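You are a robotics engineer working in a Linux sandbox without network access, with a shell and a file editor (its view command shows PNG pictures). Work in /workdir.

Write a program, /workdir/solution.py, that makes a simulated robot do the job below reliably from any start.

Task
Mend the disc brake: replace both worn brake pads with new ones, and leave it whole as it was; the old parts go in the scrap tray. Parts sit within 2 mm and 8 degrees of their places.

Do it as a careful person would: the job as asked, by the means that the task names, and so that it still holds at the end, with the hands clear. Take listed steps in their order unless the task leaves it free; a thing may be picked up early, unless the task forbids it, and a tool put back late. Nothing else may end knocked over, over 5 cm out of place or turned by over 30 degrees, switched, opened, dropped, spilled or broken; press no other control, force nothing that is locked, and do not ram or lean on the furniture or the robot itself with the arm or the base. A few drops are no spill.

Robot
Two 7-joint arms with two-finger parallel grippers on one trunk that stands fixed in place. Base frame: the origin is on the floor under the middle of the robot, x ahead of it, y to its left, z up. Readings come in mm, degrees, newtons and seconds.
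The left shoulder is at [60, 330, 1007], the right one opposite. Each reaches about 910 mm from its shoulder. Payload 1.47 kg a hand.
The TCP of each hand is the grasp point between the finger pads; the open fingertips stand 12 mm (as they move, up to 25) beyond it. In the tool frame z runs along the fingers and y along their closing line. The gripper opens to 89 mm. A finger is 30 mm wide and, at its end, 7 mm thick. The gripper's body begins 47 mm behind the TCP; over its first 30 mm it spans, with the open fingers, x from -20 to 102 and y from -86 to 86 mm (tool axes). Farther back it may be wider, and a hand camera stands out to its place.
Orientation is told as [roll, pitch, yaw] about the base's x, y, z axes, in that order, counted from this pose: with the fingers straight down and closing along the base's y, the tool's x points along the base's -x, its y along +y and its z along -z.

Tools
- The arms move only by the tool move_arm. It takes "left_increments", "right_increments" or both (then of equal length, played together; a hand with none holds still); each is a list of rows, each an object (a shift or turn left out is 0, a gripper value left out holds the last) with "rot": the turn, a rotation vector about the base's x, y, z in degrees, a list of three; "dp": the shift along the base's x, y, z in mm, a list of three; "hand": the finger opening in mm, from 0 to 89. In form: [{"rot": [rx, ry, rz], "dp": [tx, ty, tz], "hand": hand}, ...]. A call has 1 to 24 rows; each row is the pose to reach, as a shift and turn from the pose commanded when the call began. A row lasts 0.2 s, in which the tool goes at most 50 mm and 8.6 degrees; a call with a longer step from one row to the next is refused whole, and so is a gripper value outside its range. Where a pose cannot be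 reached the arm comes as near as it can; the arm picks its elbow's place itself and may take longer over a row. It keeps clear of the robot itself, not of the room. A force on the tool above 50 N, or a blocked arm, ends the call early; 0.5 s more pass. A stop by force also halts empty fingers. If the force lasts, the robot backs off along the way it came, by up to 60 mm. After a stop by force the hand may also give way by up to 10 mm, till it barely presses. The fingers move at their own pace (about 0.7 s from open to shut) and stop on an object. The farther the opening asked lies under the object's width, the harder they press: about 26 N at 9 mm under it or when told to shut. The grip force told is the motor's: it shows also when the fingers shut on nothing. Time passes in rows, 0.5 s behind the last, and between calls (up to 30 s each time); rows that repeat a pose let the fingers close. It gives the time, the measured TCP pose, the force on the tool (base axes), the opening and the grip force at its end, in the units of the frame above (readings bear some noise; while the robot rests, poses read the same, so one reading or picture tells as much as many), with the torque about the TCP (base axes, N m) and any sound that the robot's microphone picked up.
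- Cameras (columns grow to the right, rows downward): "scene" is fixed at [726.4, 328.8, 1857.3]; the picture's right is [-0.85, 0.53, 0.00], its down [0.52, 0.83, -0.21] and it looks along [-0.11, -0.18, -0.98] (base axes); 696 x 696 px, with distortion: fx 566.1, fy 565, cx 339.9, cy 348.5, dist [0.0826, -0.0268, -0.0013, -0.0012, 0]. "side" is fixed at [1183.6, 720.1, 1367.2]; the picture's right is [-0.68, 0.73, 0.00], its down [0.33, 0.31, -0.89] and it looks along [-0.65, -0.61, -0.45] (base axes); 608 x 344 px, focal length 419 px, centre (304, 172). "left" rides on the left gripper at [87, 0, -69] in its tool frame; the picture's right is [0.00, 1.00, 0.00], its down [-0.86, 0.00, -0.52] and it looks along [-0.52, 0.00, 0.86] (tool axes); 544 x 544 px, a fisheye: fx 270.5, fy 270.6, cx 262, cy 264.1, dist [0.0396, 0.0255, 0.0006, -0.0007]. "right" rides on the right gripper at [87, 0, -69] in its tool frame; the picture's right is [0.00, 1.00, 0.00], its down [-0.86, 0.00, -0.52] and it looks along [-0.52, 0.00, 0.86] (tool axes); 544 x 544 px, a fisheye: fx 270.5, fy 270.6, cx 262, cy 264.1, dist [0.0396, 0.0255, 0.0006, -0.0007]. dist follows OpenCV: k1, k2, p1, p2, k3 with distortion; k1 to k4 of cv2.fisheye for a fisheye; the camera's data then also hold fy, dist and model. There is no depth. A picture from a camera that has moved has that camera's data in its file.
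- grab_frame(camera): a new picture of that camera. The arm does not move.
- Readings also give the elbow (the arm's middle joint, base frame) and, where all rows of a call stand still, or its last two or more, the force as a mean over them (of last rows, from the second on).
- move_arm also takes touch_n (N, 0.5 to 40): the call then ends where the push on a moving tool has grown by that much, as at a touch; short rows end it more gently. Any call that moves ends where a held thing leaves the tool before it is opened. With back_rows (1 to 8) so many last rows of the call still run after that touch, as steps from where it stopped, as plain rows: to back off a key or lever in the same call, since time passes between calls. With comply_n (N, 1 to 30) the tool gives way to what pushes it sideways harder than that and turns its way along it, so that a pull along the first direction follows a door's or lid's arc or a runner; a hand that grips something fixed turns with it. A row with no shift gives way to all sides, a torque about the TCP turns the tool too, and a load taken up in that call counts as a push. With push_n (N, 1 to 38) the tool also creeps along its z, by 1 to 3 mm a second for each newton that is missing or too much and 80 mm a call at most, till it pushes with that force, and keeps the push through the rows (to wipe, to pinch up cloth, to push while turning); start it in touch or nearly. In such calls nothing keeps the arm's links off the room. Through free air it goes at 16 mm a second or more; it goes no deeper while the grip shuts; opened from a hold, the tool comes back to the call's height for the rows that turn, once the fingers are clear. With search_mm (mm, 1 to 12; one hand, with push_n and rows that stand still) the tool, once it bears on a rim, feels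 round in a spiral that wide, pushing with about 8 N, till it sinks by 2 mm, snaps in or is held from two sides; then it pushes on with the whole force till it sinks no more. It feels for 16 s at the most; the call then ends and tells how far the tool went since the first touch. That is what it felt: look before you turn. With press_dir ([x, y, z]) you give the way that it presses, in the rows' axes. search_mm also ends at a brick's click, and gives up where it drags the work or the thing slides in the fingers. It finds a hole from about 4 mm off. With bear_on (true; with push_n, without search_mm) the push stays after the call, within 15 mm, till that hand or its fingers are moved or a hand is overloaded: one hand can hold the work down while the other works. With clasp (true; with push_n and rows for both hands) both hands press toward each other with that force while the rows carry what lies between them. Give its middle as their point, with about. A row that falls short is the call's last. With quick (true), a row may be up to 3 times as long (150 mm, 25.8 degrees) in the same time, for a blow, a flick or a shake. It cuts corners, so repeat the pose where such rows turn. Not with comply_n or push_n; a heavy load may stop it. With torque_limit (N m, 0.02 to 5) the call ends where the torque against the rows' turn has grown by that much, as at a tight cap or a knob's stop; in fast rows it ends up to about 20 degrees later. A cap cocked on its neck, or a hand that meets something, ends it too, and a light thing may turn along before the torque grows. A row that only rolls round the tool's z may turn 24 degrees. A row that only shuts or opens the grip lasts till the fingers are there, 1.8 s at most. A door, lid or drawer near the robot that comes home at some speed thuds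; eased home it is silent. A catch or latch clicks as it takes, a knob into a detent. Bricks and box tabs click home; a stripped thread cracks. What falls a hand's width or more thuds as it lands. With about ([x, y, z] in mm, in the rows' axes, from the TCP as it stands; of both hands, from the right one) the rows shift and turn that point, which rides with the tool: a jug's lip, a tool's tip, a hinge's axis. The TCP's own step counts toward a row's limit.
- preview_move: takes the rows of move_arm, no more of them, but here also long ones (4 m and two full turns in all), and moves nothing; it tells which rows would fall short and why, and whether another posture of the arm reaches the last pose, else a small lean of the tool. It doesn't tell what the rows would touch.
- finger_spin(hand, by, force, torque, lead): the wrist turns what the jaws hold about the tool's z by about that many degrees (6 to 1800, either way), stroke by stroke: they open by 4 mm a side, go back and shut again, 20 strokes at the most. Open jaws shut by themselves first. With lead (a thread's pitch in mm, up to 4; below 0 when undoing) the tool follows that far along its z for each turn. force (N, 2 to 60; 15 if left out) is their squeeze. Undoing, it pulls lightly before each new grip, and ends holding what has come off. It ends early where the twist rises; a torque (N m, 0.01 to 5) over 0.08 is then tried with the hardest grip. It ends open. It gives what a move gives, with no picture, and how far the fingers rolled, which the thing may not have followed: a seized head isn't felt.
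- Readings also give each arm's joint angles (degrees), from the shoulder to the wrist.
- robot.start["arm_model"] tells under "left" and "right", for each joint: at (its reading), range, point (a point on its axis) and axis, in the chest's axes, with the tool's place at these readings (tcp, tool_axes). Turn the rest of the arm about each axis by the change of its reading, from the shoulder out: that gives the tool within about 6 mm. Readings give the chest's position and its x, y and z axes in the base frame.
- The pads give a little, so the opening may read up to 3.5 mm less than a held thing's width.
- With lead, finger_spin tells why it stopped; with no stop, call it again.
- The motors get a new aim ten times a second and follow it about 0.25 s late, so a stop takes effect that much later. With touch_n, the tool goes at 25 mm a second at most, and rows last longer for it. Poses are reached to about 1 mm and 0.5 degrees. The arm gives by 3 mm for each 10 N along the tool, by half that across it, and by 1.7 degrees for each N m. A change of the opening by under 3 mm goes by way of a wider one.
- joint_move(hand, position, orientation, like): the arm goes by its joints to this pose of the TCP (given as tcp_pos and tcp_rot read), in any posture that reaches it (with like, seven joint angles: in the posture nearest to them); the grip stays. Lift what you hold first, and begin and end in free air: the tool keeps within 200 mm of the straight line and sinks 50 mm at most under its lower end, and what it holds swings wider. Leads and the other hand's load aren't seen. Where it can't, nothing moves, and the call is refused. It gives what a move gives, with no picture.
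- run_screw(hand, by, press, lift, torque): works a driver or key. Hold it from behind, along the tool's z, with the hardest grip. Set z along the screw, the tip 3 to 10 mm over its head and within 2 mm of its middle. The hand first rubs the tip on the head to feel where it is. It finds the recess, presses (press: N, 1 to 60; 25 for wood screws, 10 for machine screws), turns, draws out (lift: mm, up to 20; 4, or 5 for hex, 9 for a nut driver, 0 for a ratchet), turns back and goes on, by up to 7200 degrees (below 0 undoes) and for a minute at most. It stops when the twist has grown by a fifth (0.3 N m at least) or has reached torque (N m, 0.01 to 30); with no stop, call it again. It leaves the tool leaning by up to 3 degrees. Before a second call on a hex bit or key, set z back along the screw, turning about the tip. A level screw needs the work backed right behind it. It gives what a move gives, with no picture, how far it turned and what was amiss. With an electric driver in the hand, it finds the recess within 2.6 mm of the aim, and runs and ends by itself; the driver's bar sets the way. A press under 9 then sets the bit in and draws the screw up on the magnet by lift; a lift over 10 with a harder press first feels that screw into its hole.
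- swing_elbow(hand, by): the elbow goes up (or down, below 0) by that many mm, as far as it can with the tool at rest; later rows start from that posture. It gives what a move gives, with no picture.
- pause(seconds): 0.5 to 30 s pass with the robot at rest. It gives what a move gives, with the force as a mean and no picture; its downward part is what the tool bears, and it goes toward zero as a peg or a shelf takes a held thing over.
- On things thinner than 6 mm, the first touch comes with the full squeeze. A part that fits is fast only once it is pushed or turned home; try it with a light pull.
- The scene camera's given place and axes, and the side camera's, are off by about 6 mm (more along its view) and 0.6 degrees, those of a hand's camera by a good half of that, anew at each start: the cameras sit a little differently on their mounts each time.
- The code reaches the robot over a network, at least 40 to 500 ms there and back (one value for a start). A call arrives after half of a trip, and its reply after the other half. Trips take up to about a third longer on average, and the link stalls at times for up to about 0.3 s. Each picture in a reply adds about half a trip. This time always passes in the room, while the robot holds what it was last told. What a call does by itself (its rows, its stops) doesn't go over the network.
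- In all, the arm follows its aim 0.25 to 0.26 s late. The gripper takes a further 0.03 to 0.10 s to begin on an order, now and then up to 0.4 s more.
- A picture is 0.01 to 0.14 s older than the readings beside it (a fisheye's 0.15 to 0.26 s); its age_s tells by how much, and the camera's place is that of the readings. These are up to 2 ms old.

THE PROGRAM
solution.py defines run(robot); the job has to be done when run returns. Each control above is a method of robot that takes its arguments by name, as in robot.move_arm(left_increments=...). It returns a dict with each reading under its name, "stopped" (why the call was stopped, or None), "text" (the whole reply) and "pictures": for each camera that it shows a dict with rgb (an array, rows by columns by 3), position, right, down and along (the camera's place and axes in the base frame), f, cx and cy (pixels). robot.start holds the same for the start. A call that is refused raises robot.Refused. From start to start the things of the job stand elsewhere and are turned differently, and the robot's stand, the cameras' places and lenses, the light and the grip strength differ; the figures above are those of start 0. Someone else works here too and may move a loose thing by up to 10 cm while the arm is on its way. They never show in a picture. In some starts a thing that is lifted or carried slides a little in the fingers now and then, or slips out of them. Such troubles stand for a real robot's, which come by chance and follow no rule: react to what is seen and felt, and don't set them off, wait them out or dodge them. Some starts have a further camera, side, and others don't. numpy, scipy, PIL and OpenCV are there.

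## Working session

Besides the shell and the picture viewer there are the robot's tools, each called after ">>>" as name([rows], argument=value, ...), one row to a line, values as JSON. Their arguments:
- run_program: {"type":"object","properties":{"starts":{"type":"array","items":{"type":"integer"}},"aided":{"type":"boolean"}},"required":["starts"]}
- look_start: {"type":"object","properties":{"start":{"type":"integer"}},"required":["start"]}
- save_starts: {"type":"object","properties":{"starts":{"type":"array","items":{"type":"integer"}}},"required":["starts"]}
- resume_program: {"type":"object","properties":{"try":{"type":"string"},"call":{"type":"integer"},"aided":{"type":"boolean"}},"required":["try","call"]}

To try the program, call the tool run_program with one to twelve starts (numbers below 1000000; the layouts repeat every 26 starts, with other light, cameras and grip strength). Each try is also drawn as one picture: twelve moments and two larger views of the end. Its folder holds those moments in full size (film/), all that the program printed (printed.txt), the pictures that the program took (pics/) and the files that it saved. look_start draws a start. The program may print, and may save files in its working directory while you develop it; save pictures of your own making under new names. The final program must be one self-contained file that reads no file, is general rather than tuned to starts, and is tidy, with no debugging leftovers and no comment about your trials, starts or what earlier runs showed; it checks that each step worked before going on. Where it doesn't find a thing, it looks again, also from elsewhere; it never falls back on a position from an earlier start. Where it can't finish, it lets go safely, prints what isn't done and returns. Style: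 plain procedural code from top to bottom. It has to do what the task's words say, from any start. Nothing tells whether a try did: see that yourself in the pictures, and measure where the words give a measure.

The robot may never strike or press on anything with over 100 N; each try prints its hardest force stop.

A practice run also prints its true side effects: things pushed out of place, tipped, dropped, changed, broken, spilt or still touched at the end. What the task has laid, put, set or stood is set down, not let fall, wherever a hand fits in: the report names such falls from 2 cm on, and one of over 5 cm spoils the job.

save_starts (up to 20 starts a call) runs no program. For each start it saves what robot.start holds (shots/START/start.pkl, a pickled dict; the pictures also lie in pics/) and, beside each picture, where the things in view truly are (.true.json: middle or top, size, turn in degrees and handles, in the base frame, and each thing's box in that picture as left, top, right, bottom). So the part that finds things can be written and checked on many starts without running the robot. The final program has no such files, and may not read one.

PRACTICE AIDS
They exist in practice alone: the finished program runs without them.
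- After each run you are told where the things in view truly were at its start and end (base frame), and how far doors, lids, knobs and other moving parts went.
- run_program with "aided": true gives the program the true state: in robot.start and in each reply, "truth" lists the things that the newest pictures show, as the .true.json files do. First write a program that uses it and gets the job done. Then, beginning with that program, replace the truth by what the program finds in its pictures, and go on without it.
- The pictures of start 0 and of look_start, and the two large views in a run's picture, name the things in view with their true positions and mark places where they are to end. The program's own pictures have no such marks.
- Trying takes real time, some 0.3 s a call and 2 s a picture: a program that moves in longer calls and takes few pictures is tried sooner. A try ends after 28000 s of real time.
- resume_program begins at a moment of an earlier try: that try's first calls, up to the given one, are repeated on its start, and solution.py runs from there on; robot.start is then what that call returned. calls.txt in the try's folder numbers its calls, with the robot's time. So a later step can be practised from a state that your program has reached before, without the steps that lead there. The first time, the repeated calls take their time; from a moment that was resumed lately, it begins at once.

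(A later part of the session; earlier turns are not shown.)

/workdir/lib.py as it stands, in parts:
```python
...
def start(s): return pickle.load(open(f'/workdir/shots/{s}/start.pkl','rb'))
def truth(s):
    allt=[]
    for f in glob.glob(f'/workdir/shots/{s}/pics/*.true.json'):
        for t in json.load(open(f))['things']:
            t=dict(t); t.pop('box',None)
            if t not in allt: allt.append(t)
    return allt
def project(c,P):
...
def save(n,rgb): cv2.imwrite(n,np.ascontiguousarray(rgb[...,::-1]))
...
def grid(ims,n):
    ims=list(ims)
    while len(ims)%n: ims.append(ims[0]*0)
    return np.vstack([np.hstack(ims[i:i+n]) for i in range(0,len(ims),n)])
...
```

View /workdir/start0/pics/000_scene.png

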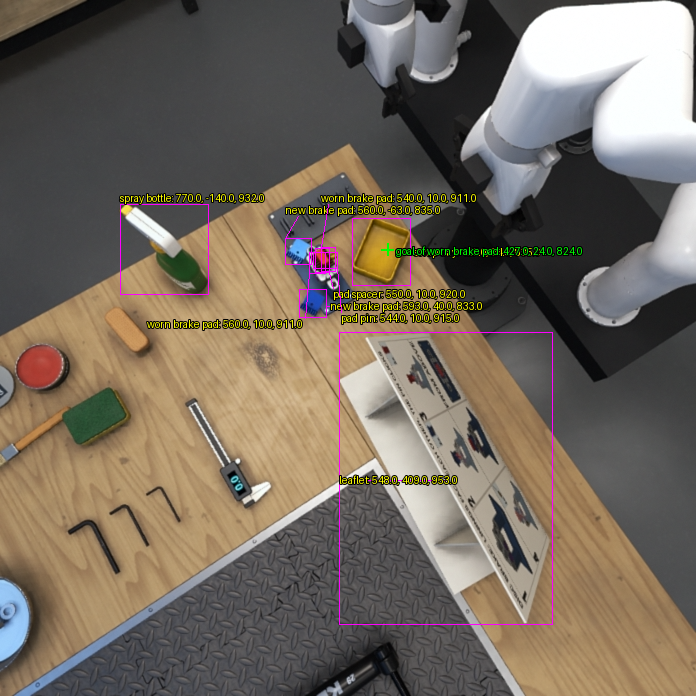

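```bash
cd /workdir; cat > t3.py <<'E'
from lib import *
for s in range(26):
    T=truth(s); st=start(s)
    d={}
    for t in T: d.setdefault(t['name'],[]).append(t)
    sp=d['pad spacer'][0]; O=np.array(sp['centre'][:2]); 
    pin=d.get('pad pin',[None])[0]
    yaw=sp['yaw']
    u=(O-np.array(pin['centre'][:2])); a=np.degrees(np.arctan2(u[1],u[0])); a=round(a/45)*45
    U=np.array([np.cos(np.radians(a)),np.sin(np.radians(a))]);V=np.array([-U[1],U[0]])
    def loc(c): c=np.array(c[:2])-O; return int(round(c@U)),int(round(c@V))
    print(s,'O',O,'a',a,'yaw',yaw,'| new',[(loc(t['centre']),t['centre'][2],(t['yaw']-a+180)%360-180,t['tilt']) for t in d.get('new brake pad',[])],'| tray',[(loc(t['centre']),(t['yaw']-a)%180) for t in d.get('scrap tray',[])],'| leaf',[(loc(t['centre']),(t['yaw']-a+180)%360-180) for t in d.get('leaflet',[])],'side' in st['pictures'], np.round(st['pictures']['scene']['position']))
E
python3 t3.py
```

```text
0 O [550.  10.] a 0 yaw -90.0 | new [((10, -73), 835.0, 117.0, 95), ((43, 30), 833.0, 117.0, 113)] | tray [((-123, 14), 36.0)] | leaf [((-2, 399), -94.0)] True [ 726.  329. 1857.]
1 O [400.  60.] a 0 yaw -90.0 | new [((-20, 77), 832.0, 108.0, 100), ((-128, -160), 835.0, -28.0, 95)] | tray [((-115, 135), 90.0)] | leaf [((104, 361), -88.0)] True [ 540.  228. 1826.]
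2 O [ 660. -100.] a -90 yaw 180.0 | new [((-37, 29), 835.0, 53.0, 95), ((-101, -179), 828.0, -89.0, 72)] | tray [] | leaf [] True [1085.  -85. 1871.]
3 O [660.  50.] a -90 yaw 180.0 | new [((88, -130), 827.0, -107.0, 95), ((-98, -178), 831.0, 137.0, 82)] | tray [] | leaf [] True [ 860.  127. 1907.]
4 O [ 573. -431.] a -135 yaw 135.0 | new [((-93, 56), 827.0, 167.0, 95), ((-156, -96), 826.0, 55.0, 86)] | tray [((70, -125), 91.0)] | leaf [] True [ 731. -306. 1915.]
5 O [660. -50.] a -90 yaw 180.0 | new [((-84, -55), 827.0, 95.0, 95), ((20, -87), 835.0, -115.0, 95)] | tray [] | leaf [] True [ 776.  543. 2165.]
6 O [550.  10.] a 0 yaw -90.0 | new [((-150, -181), 833.0, 40.0, 112), ((62, -146), 827.0, 74.0, 95)] | tray [((-115, 135), 90.0)] | leaf [((76, 294), -89.0)] True [ 458.  141. 1881.]
7 O [550.  10.] a 0 yaw -90.0 | new [((36, -134), 831.0, -176.0, 93), ((-103, 27), 827.0, 99.0, 95)] | tray [((-115, 135), 90.0)] | leaf [((55, 372), -98.0)] True [ 666.  300. 1851.]
8 O [ 550. -190.] a 0 yaw -90.0 | new [((34, -45), 833.0, -79.0, 90), ((-92, 44), 827.0, -61.0, 95)] | tray [((86, 46), 87.0)] | leaf [((-23, 353), -84.0)] True [ -21.  -13. 1499.]
9 O [650.  10.] a 0 yaw -90.0 | new [((-163, -146), 833.0, -131.0, 109), ((-107, -5), 827.0, -90.0, 95)] | tray [((-115, 135), 90.0)] | leaf [] True [ 558.   20. 1862.]
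10 O [537. -99.] a -45 yaw -135.0 | new [((-21, -74), 835.0, 101.0, 95), ((-109, 18), 827.0, 174.0, 95)] | tray [((-115, 136), 90.0)] | leaf [] True [ 736.    4. 1827.]
11 O [ 660. -100.] a -90 yaw 180.0 | new [((-38, -177), 833.0, 20.0, 114), ((40, -121), 831.0, 15.0, 94)] | tray [((-110, 17), 10.0)] | leaf [] True [1079.   37. 1848.]
12 O [650.  10.] a 0 yaw -90.0 | new [((90, -115), 827.0, -95.0, 95), ((-29, 107), 827.0, -108.0, 95)] | tray [((-137, -17), 172.0)] | leaf [] True [ 438.  373. 1867.]
13 O [500. -40.] a 0 yaw -90.0 | new [((-127, 32), 827.0, -179.0, 95), ((39, -78), 831.0, 164.0, 93)] | tray [((-115, 135), 90.0)] | leaf [((37, 341), -87.0)] True [ 434.  -40. 1836.]
14 O [600. -40.] a 0 yaw -90.0 | new [((-28, 83), 831.0, 165.0, 107), ((-61, -89), 831.0, -66.0, 72)] | tray [((-115, 135), 90.0)] | leaf [((73, 374), -76.0)] True [  97.   43. 2133.]
15 O [450.  10.] a 0 yaw -90.0 | new [((-16, 127), 827.0, -39.0, 95), ((78, -120), 827.0, 26.0, 95)] | tray [((-115, 135), 90.0)] | leaf [((-27, 406), -76.0)] True [ 501.   38. 1865.]
16 O [400. -40.] a 0 yaw -90.0 | new [((-42, -62), 835.0, 15.0, 95), ((21, 101), 827.0, 3.0, 95)] | tray [((-115, 135), 90.0)] | leaf [((55, 380), -84.0)] True [ 386.   16. 1809.]
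17 O [500. -40.] a 0 yaw -90.0 | new [((-95, 8), 827.0, 34.0, 95), ((9, -70), 835.0, -85.0, 95)] | tray [((-115, 135), 90.0)] | leaf [((59, 372), -76.0)] True [ 539.   -7. 1805.]
18 O [600.  60.] a 0 yaw -90.0 | new [((7, -63), 849.0, -64.0, 6), ((-145, -190), 830.0, 123.0, 90)] | tray [((-115, 135), 90.0)] | leaf [] True [ 603.  294. 1828.]
19 O [ 660. -100.] a -90 yaw 180.0 | new [((-148, 27), 827.0, 110.0, 95), ((-69, -37), 827.0, -96.0, 95)] | tray [] | leaf [] True [ 575.  371. 1852.]
20 O [450.  10.] a 0 yaw -90.0 | new [((-30, -57), 835.0, 76.0, 95), ((87, -20), 827.0, 7.0, 95)] | tray [((-115, 135), 90.0)] | leaf [((22, 377), -87.0)] True [ 545.  423. 1798.]
21 O [660. -50.] a -90 yaw 180.0 | new [((116, 0), 827.0, 111.0, 95), ((79, -63), 827.0, -21.0, 95)] | tray [] | leaf [] True [ 414.  -24. 1866.]
22 O [ 467. -467.] a -135 yaw 135.0 | new [((73, 78), 827.0, 7.0, 95), ((-103, -178), 833.0, 132.0, 83)] | tray [((-114, 21), 133.0)] | leaf [] True [ 505. -264. 1926.]
23 O [660.  50.] a -90 yaw 180.0 | new [((-114, -76), 833.0, -6.0, 90), ((-69, -70), 833.0, -126.0, 106)] | tray [] | leaf [] True [ 849.  245. 1959.]
24 O [608. -28.] a -45 yaw -135.0 | new [((95, -70), 827.0, -57.0, 95), ((-34, 120), 827.0, 81.0, 95)] | tray [((-112, 1), 129.0)] | leaf [] True [ 857.   18. 1844.]
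25 O [650.  10.] a 0 yaw -90.0 | new [((-2, -142), 843.0, -81.0, 35), ((-80, -170), 826.0, 149.0, 86)] | tray [((-115, 135), 90.0)] | leaf [] True [ 478.  266. 1871.]
```

```bash
cd /workdir; cat >> lib.py <<'E'
def frame_true(s):
    T=truth(s);d={}
    for t in T: d.setdefault(t['name'],[]).append(t)
    sp=d['pad spacer'][0]; O=np.array(sp['centre'][:2]); a=(sp['yaw']+90+180)%360-180
    return O,a,d
E
cat > t3.py <<'E'
from lib import *
import sys
ims=[]
for s in range(int(sys.argv[1]),int(sys.argv[2])):
    c=start(s)['pictures']['scene']
    im=cv2.resize(c['rgb'],(480,480),interpolation=cv2.INTER_AREA)
    cv2.putText(im,str(s),(5,25),0,0.9,(255,255,0),2);ims.append(im)
save('v/a.png',grid(ims,4))
E
python3 t3.py 0 12; cp v/a.png v/b.png; python3 t3.py 12 26
```

```text
(no output)
```

View /workdir/v/b.png

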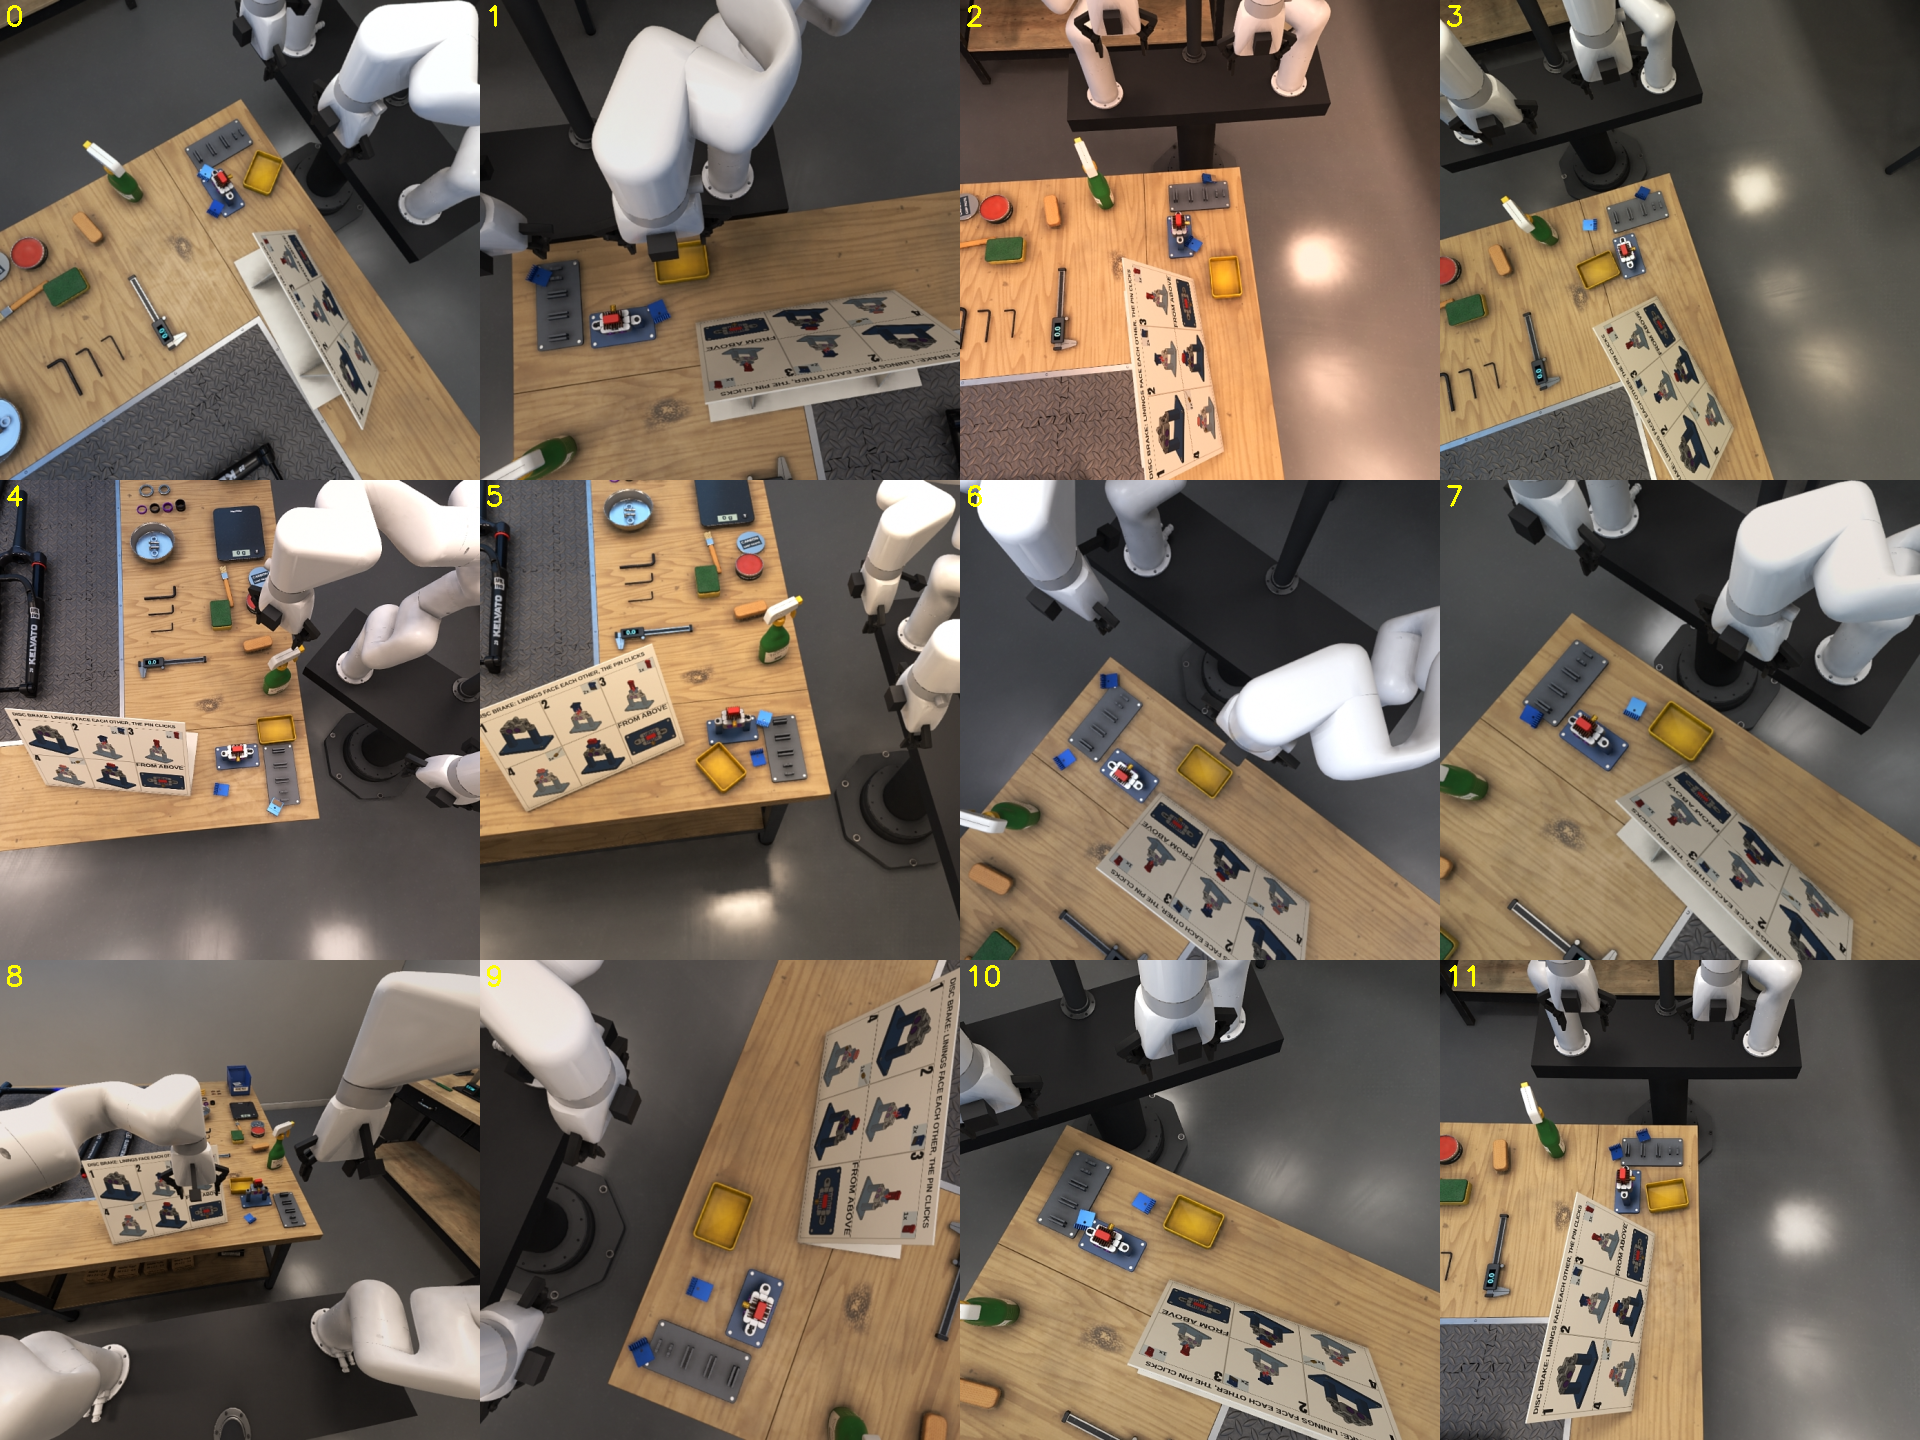

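View /workdir/v/a.png

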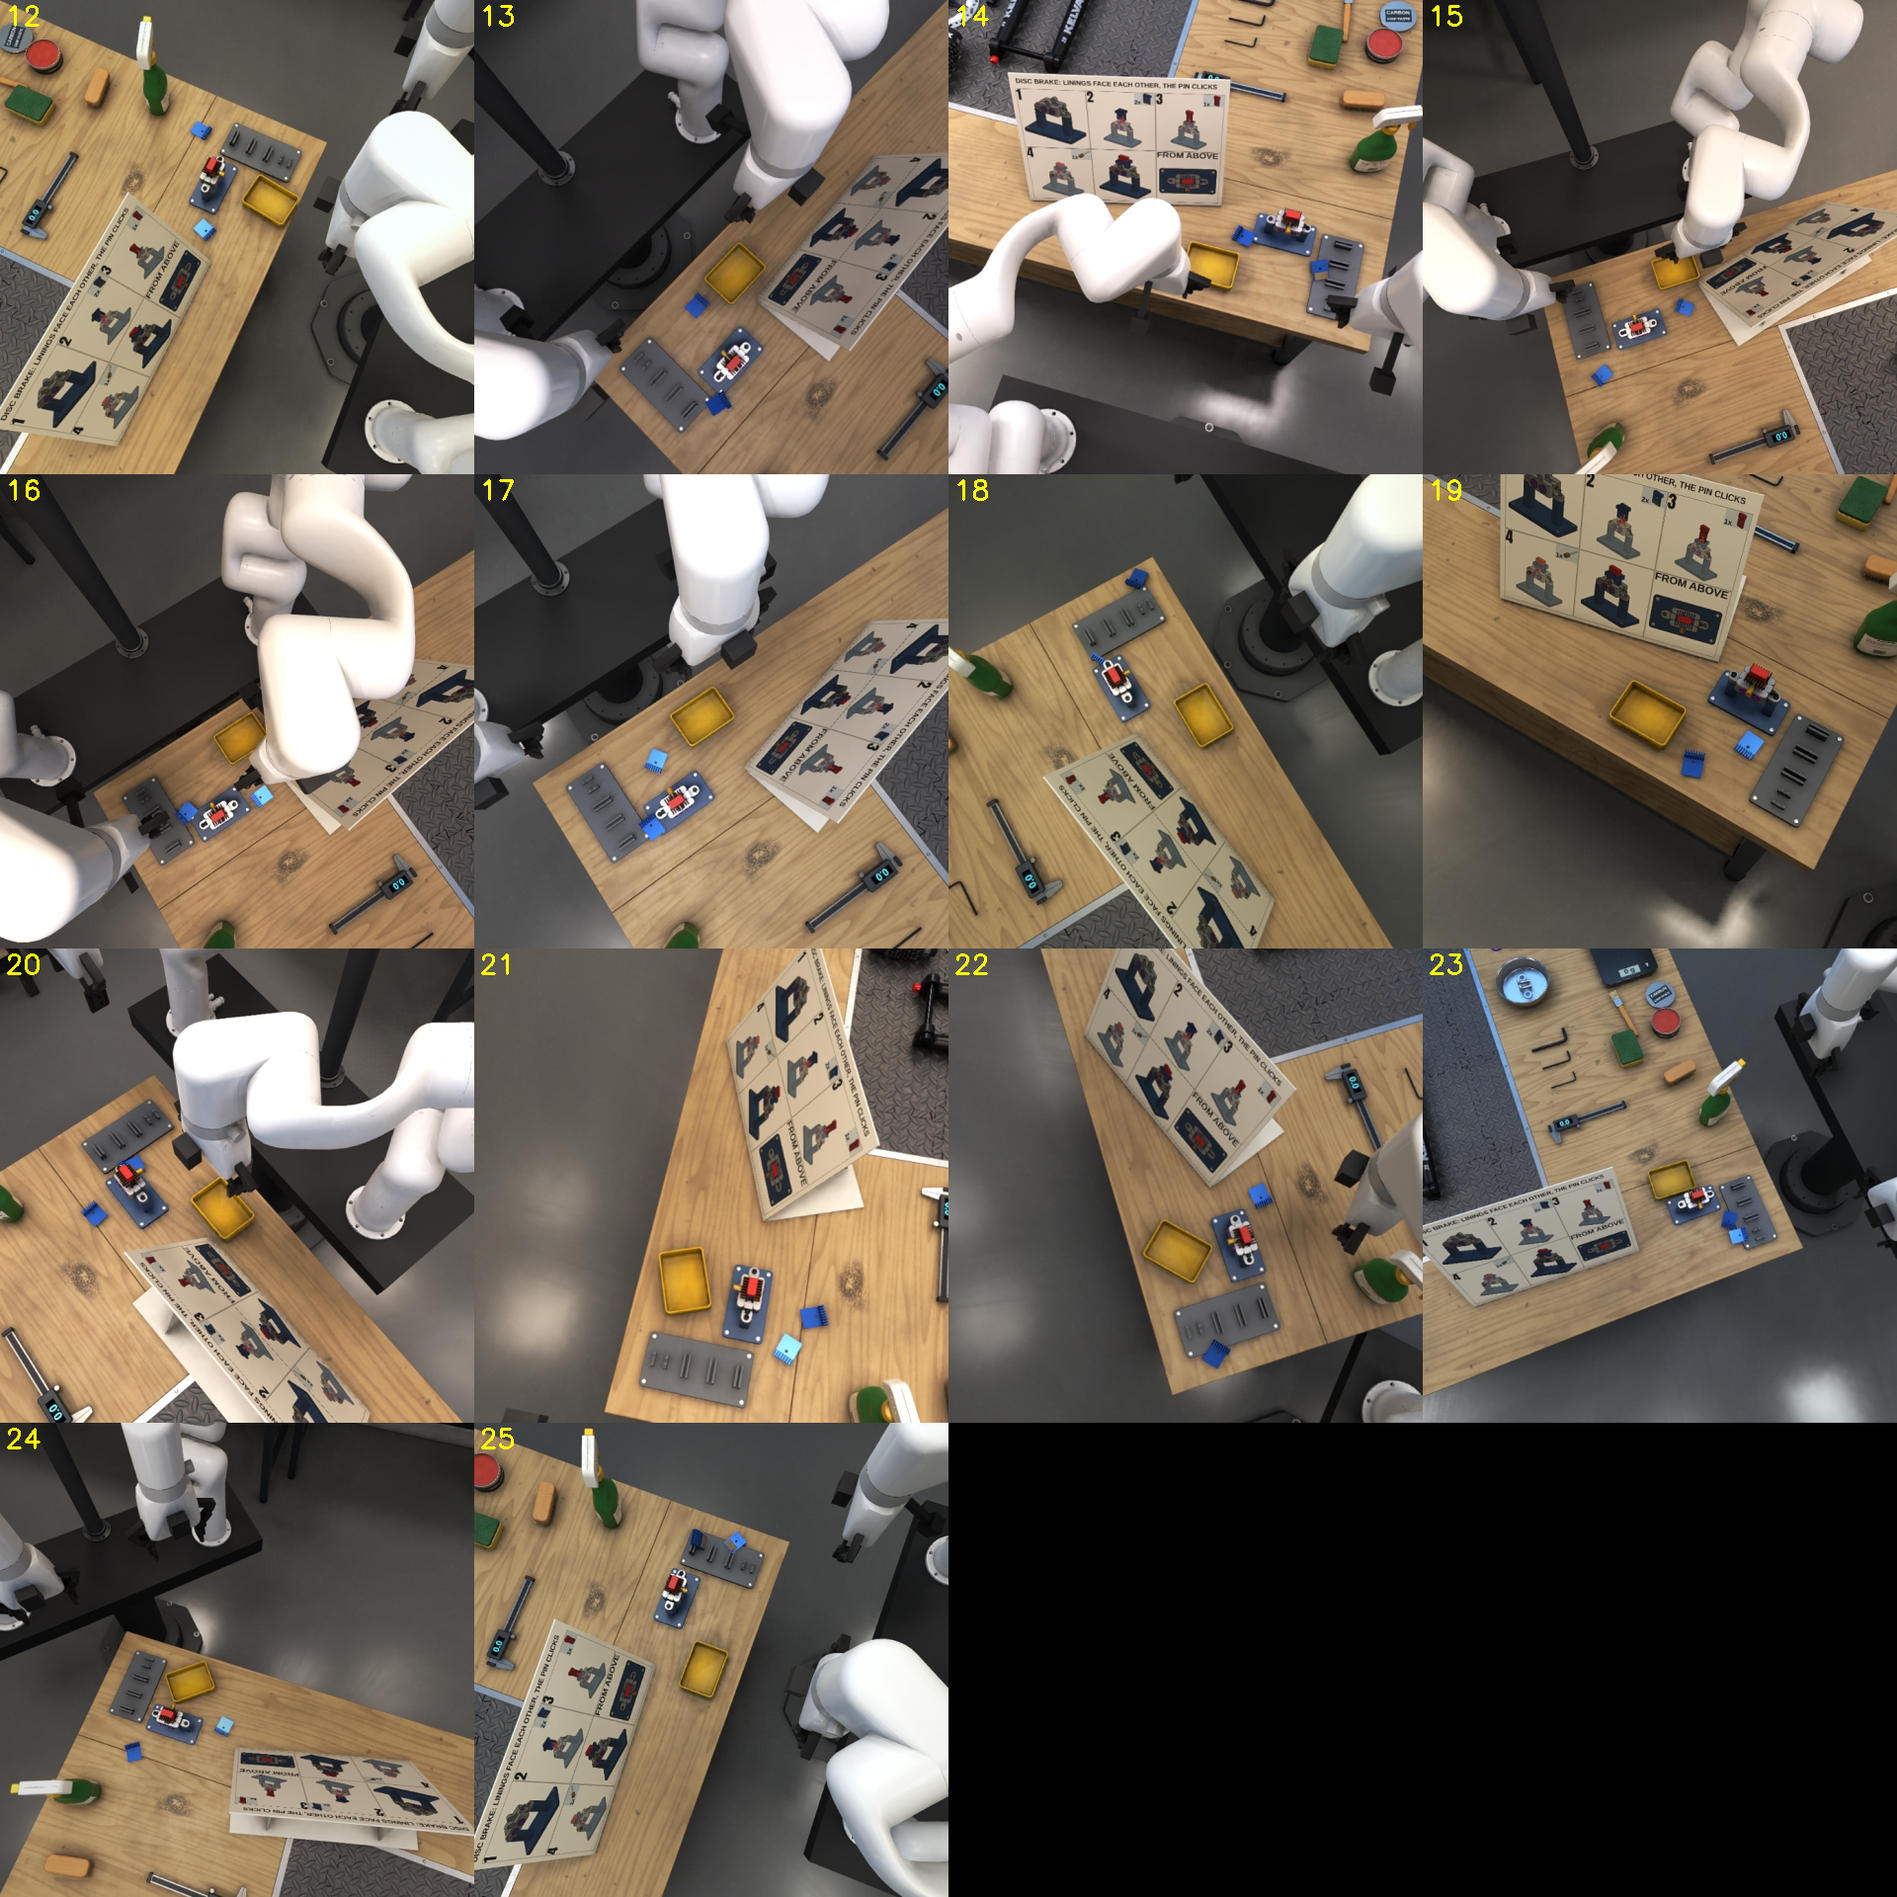

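```bash
cd /workdir; cat > t3.py <<'E'
from lib import *
ims=[]
def seg(im,c,a,b,col):
    uv=project(c,np.linspace(a,b,30))*2+.5
    cv2.polylines(im,[np.int32(uv*8)],False,col,1,cv2.LINE_AA,3)
for s,cam in ((0,'scene'),(14,'scene'),(0,'side'),(15,'scene')):
    O,a,d=frame_true(s);L=d['leaflet'][0];c=start(s)['pictures'][cam]
    y=np.radians(L['yaw']);ex=np.array([np.cos(y),np.sin(y),0]);ey=np.array([-np.sin(y),np.cos(y),0]);C=np.array(L['centre'][:2]+[820])
    im=cv2.resize(c['rgb'],None,fx=2,fy=2,interpolation=cv2.INTER_CUBIC)
    P=lambda x,y,z:C+x*ex+y*ey+[0,0,z]
    for q,col in (([(-210,-96.5,0),(210,-96.5,0),(210,96.5,0),(-210,96.5,0)],(0,255,0)),([(-210,-96.5,3),(210,-96.5,3),(210,56,265),(-210,56,265)],(255,0,0))):
        for i in range(4): seg(im,c,P(*q[i]),P(*q[(i+1)%4]),col)
    u=project(c,P(0,0,130))[0]*2
    M=np.array([[1,0,400-u[0]],[0,1,400-u[1]]]);ims.append(cv2.warpAffine(im,M,(800,800)))
save('v/a.png',grid(ims,2))
E
python3 t3.py
```

```text
(no output)
```

View /workdir/v/a.png

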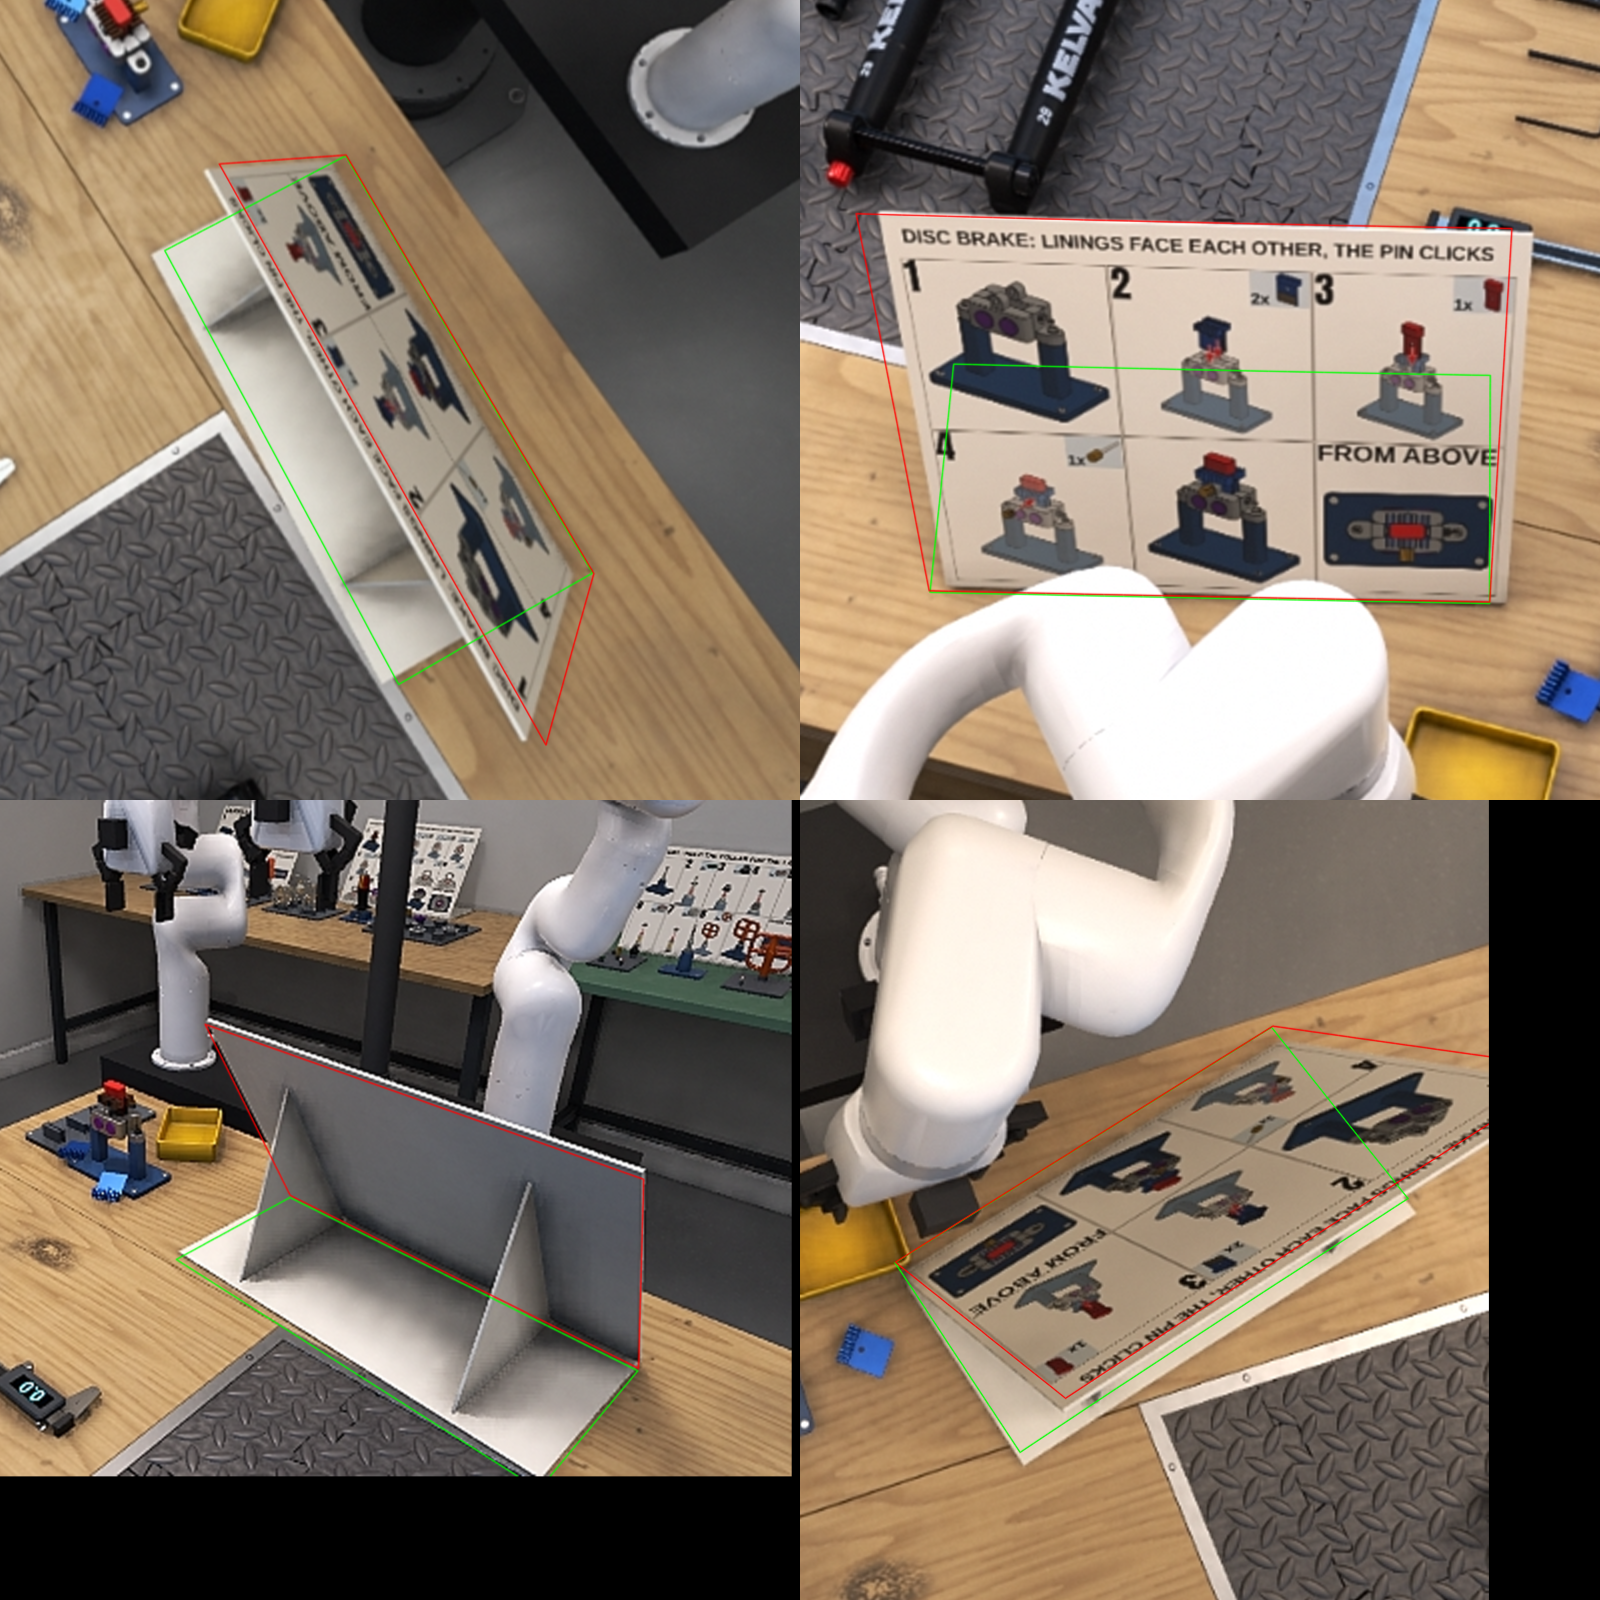

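>>> save_starts(starts=[26,27,28,29,30,31,32,33,34,35,36,37,38,39,40,41,42,43,44,45])

```text
shots/26: start.pkl, pics/000_scene.true.json, pics/000_right.true.json, pics/000_left.true.json, pics/000_side.true.json
shots/27: start.pkl, pics/000_scene.true.json, pics/000_right.true.json, pics/000_left.true.json, pics/000_side.true.json
shots/28: start.pkl, pics/000_scene.true.json, pics/000_right.true.json, pics/000_left.true.json, pics/000_side.true.json
shots/29: start.pkl, pics/000_scene.true.json, pics/000_right.true.json, pics/000_left.true.json, pics/000_side.true.json
shots/30: start.pkl, pics/000_scene.true.json, pics/000_right.true.json, pics/000_left.true.json, pics/000_side.true.json
shots/31: start.pkl, pics/000_scene.true.json, pics/000_right.true.json, pics/000_left.true.json, pics/000_side.true.json
shots/32: start.pkl, pics/000_scene.true.json, pics/000_right.true.json, pics/000_left.true.json, pics/000_side.true.json
shots/33: start.pkl, pics/000_scene.true.json, pics/000_right.true.json, pics/000_left.true.json, pics/000_side.true.json
shots/34: start.pkl, pics/000_scene.true.json, pics/000_right.true.json, pics/000_left.true.json, pics/000_side.true.json
shots/35: start.pkl, pics/000_scene.true.json, pics/000_right.true.json, pics/000_left.true.json, pics/000_side.true.json
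shots/36: start.pkl, pics/000_scene.true.json, pics/000_right.true.json, pics/000_left.true.json, pics/000_side.true.json
shots/37: start.pkl, pics/000_scene.true.json, pics/000_right.true.json, pics/000_left.true.json, pics/000_side.true.json
shots/38: start.pkl, pics/000_scene.true.json, pics/000_right.true.json, pics/000_left.true.json, pics/000_side.true.json
shots/39: start.pkl, pics/000_scene.true.json, pics/000_right.true.json, pics/000_left.true.json, pics/000_side.true.json
shots/40: start.pkl, pics/000_scene.true.json, pics/000_right.true.json, pics/000_left.true.json, pics/000_side.true.json
shots/41: start.pkl, pics/000_scene.true.json, pics/000_right.true.json, pics/000_left.true.json, pics/000_side.true.json
shots/42: start.pkl, pics/000_scene.true.json, pics/000_right.true.json, pics/000_left.true.json, pics/000_side.true.json
shots/43: start.pkl, pics/000_scene.true.json, pics/000_right.true.json, pics/000_left.true.json, pics/000_side.true.json
shots/44: start.pkl, pics/000_scene.true.json, pics/000_right.true.json, pics/000_left.true.json, pics/000_side.true.json
shots/45: start.pkl, pics/000_scene.true.json, pics/000_right.true.json, pics/000_left.true.json, pics/000_side.true.json
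```

```bash
cd /workdir; cat > t3.py <<'E'
from lib import *
for s in range(26,46):
    O,a,d=frame_true(s);O2,a2,d2=frame_true(s-26)
    c=start(s)['pictures']['scene'];c2=start(s-26)['pictures']['scene']
    print(s,O-O2,a-a2,sorted([t['centre'] for t in d['new brake pad']])==sorted([t['centre'] for t in d2['new brake pad']]),np.round(c['position']),np.round(c2['position']),c['rgb'].shape,round(c['f']),c.get('model'),start(s)['pictures']['left']['rgb'].shape,start(s)['pictures']['left']['f'],start(s)['pictures']['left'].get('model'),start(s)['left_tcp_pos'],start(s)['right_tcp_pos'])
print(start(0).keys()); print(start(0)['arm_model']); print({k:v for k,v in start(0)['pictures']['left'].items() if k!='rgb'})
E
python3 t3.py
```

```text
26 [0. 0.] 0.0 True [ 500.  269. 1890.] [ 726.  329. 1857.] (696, 696, 3) 729 radial (544, 544, 3) 270.5 fisheye [369.3, 130.1, 1147.2] [357.1, -160.7, 1111.8]
27 [0. 0.] 0.0 True [ 541.  470. 2160.] [ 540.  228. 1826.] (696, 696, 3) 939 radial (544, 544, 3) 270.5 fisheye [344.1, 186.6, 1186.5] [375.8, -110.0, 1151.6]
28 [0. 0.] 0.0 True [ 939.  200. 1883.] [1085.  -85. 1871.] (696, 696, 3) 681 radial (544, 544, 3) 270.5 fisheye [366.8, 137.4, 1141.1] [339.6, -194.5, 1149.4]
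29 [0. 0.] 0.0 True [ 895.  251. 1916.] [ 860.  127. 1907.] (696, 696, 3) 530 radial (544, 544, 3) 270.5 fisheye [361.1, 152.5, 1197.2] [367.4, -135.4, 1184.1]
30 [0. 0.] 0.0 True [ 699. -623. 2285.] [ 731. -306. 1915.] (696, 696, 3) 939 radial (544, 544, 3) 270.5 fisheye [390.9, -25.8, 1080.9] [430.8, -455.9, 1156.6]
31 [0. 0.] 0.0 True [ 933.   21. 1892.] [ 776.  543. 2165.] (696, 696, 3) 508 radial (544, 544, 3) 270.5 fisheye [376.1, 109.2, 1145.7] [361.4, -151.2, 1132.3]
32 [0. 0.] 0.0 True [ 592.   87. 1860.] [ 458.  141. 1881.] (696, 696, 3) 650 radial (544, 544, 3) 270.5 fisheye [372.3, 121.5, 1189.0] [367.8, -134.3, 1136.2]
33 [0. 0.] 0.0 True [ 658.  369. 1841.] [ 666.  300. 1851.] (696, 696, 3) 664 radial (544, 544, 3) 270.5 fisheye [362.0, 149.6, 1183.4] [368.7, -131.5, 1170.4]
34 [0. 0.] 0.0 True [ 686.  -68. 1807.] [ -21.  -13. 1499.] (696, 696, 3) 622 radial (544, 544, 3) 270.5 fisheye [391.7, -6.6, 1137.3] [334.3, -320.1, 1161.5]
35 [0. 0.] 0.0 False [ 558.  281. 1864.] [ 558.   20. 1862.] (696, 696, 3) 508 radial (544, 544, 3) 270.5 fisheye [360.5, 152.4, 1138.1] [356.4, -162.1, 1178.5]
36 [0. 0.] 0.0 True [ 380.  516. 2111.] [ 736.    4. 1827.] (696, 696, 3) 939 radial (544, 544, 3) 270.5 fisheye [378.2, 101.2, 1200.8] [347.6, -180.5, 1140.2]
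37 [0. 0.] 0.0 True [ 687. -194. 1901.] [1079.   37. 1848.] (696, 696, 3) 584 radial (544, 544, 3) 270.5 fisheye [384.4, 75.6, 1156.5] [340.9, -192.5, 1136.5]
38 [0. 0.] 0.0 True [ 772.  343. 1857.] [ 438.  373. 1867.] (696, 696, 3) 696 radial (544, 544, 3) 270.5 fisheye [407.0, 220.9, 1185.9] [353.9, -167.6, 1168.2]
39 [0. 0.] 0.0 True [ 370.  -95. 1831.] [ 434.  -40. 1836.] (696, 696, 3) 785 radial (544, 544, 3) 270.5 fisheye [354.1, 167.1, 1110.5] [353.0, -169.7, 1160.1]
40 [0. 0.] 0.0 True [ 239.  -40. 1770.] [  97.   43. 2133.] (696, 696, 3) 851 radial (544, 544, 3) 270.5 fisheye [359.2, 155.6, 1129.3] [347.6, -179.8, 1113.3]
41 [0. 0.] 0.0 True [ 497.  174. 1882.] [ 501.   38. 1865.] (696, 696, 3) 717 radial (544, 544, 3) 270.5 fisheye [349.5, 176.6, 1107.7] [366.0, -139.1, 1192.4]
42 [0. 0.] 0.0 True [ -31.   -5. 1486.] [ 386.   16. 1809.] (696, 696, 3) 282 radial (544, 544, 3) 270.5 fisheye [368.4, 132.4, 1129.7] [343.3, -188.6, 1155.2]
43 [0. 0.] 0.0 True [ 112.  -21. 1791.] [ 539.   -7. 1805.] (696, 696, 3) 802 radial (544, 544, 3) 270.5 fisheye [374.9, 113.2, 1203.1] [333.8, -204.6, 1201.0]
44 [0. 0.] 0.0 True [ 444.   18. 1829.] [ 603.  294. 1828.] (696, 696, 3) 754 radial (544, 544, 3) 270.5 fisheye [354.1, 167.3, 1195.5] [377.8, -102.9, 1147.6]
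45 [0. 0.] 0.0 True [ 750.  292. 1884.] [ 575.  371. 1852.] (696, 696, 3) 652 radial (544, 544, 3) 270.5 fisheye [361.8, 150.1, 1109.8] [343.0, -189.2, 1122.5]
dict_keys(['stopped', 'text', 't', 'left_tcp_pos', 'left_tcp_rot', 'left_contact_force', 'left_wrist_torque', 'left_gripper_width', 'left_gripper_force', 'left_joint angles', 'left_elbow', 'right_tcp_pos', 'right_tcp_rot', 'right_contact_force', 'right_wrist_torque', 'right_gripper_width', 'right_gripper_force', 'right_joint angles', 'right_elbow', 'chest position', 'chest axes', 'pictures', 'arm_model'])
{'left': {'at': [56.26, -19.31, -17.85, 101.73, -5.86, 96.67, -141.34], 'range': [[-175.0, 175.0], [-116.0, 118.0], [-175.0, 175.0], [-3.0, 181.0], [-175.0, 175.0], [-95.0, 178.0], [-175.0, 175.0]], 'point': [[60.0, 330.0, 0.0], [60.0, 330.0, 0.0], [6.2, 410.6, 276.5], [45.8, 380.3, 293.0], [309.3, 179.5, 409.4], [309.3, 179.5, 409.4], [368.6, 132.0, 312.4]], 'axis': [[0.0, 0.0, -1.0], [0.8316, 0.5554, 0.0], [0.1836, -0.2749, -0.9438], [0.6309, 0.7692, -0.1013], [-0.7754, 0.6206, -0.1163], [0.6249, 0.7807, 0.0001], [-0.0001, 0.0, 1.0]], 'slides': [False, False, False, False, False, False, False], 'tcp': [368.7, 132.0, 162.6], 'tool_axes': [[-1.0, 0.0002, -0.0001], [0.0002, 1.0, 0.0], [0.0001, 0.0, -1.0]]}, 'right': {'at': [56.47, -20.18, -17.95, 111.33, -6.1, 87.96, -140.21], 'range': [[-175.0, 175.0], [-116.0, 118.0], [-175.0, 175.0], [-3.0, 181.0], [-175.0, 175.0], [-95.0, 178.0], [-175.0, 175.0]], 'point': [[60.0, -330.0, 0.0], [60.0, -330.0, 0.0], [4.2, -414.3, 275.0], [43.5, -384.1, 292.2], [314.0, -169.7, 357.0], [314.0, -169.7, 357.0], [372.4, -121.1, 260.0]], 'axis': [[0.0, 0.0, 1.0], [-0.8336, 0.5524, 0.0], [-0.1906, -0.2876, 0.9386], [-0.6332, 0.7667, 0.1063], [0.7681, 0.6393, -0.0357], [-0.6397, 0.7686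, 0.0], [0.0, 0.0, -1.0]], 'slides': [False, False, False, False, False, False, False], 'tcp': [372.4, -121.1, 110.2], 'tool_axes': [[-1.0, 0.0002, 0.0], [0.0002, 1.0, 0.0], [0.0, 0.0, -1.0]]}}
{'position': array([ 283.3,  132.1, 1238.4]), 'right': array([1.e-03, 1.e+00, 9.e-04]), 'down': array([ 0.856 , -0.0014,  0.5171]), 'along': array([ 5.171e-01,  3.000e-04, -8.560e-01]), 'f': 270.5, 'cx': 262.0, 'cy': 264.1, 'fy': 270.6, 'dist': array([ 0.0396,  0.0255,  0.0006, -0.0007]), 'model': 'fisheye', 'age_s': 0.188}
```

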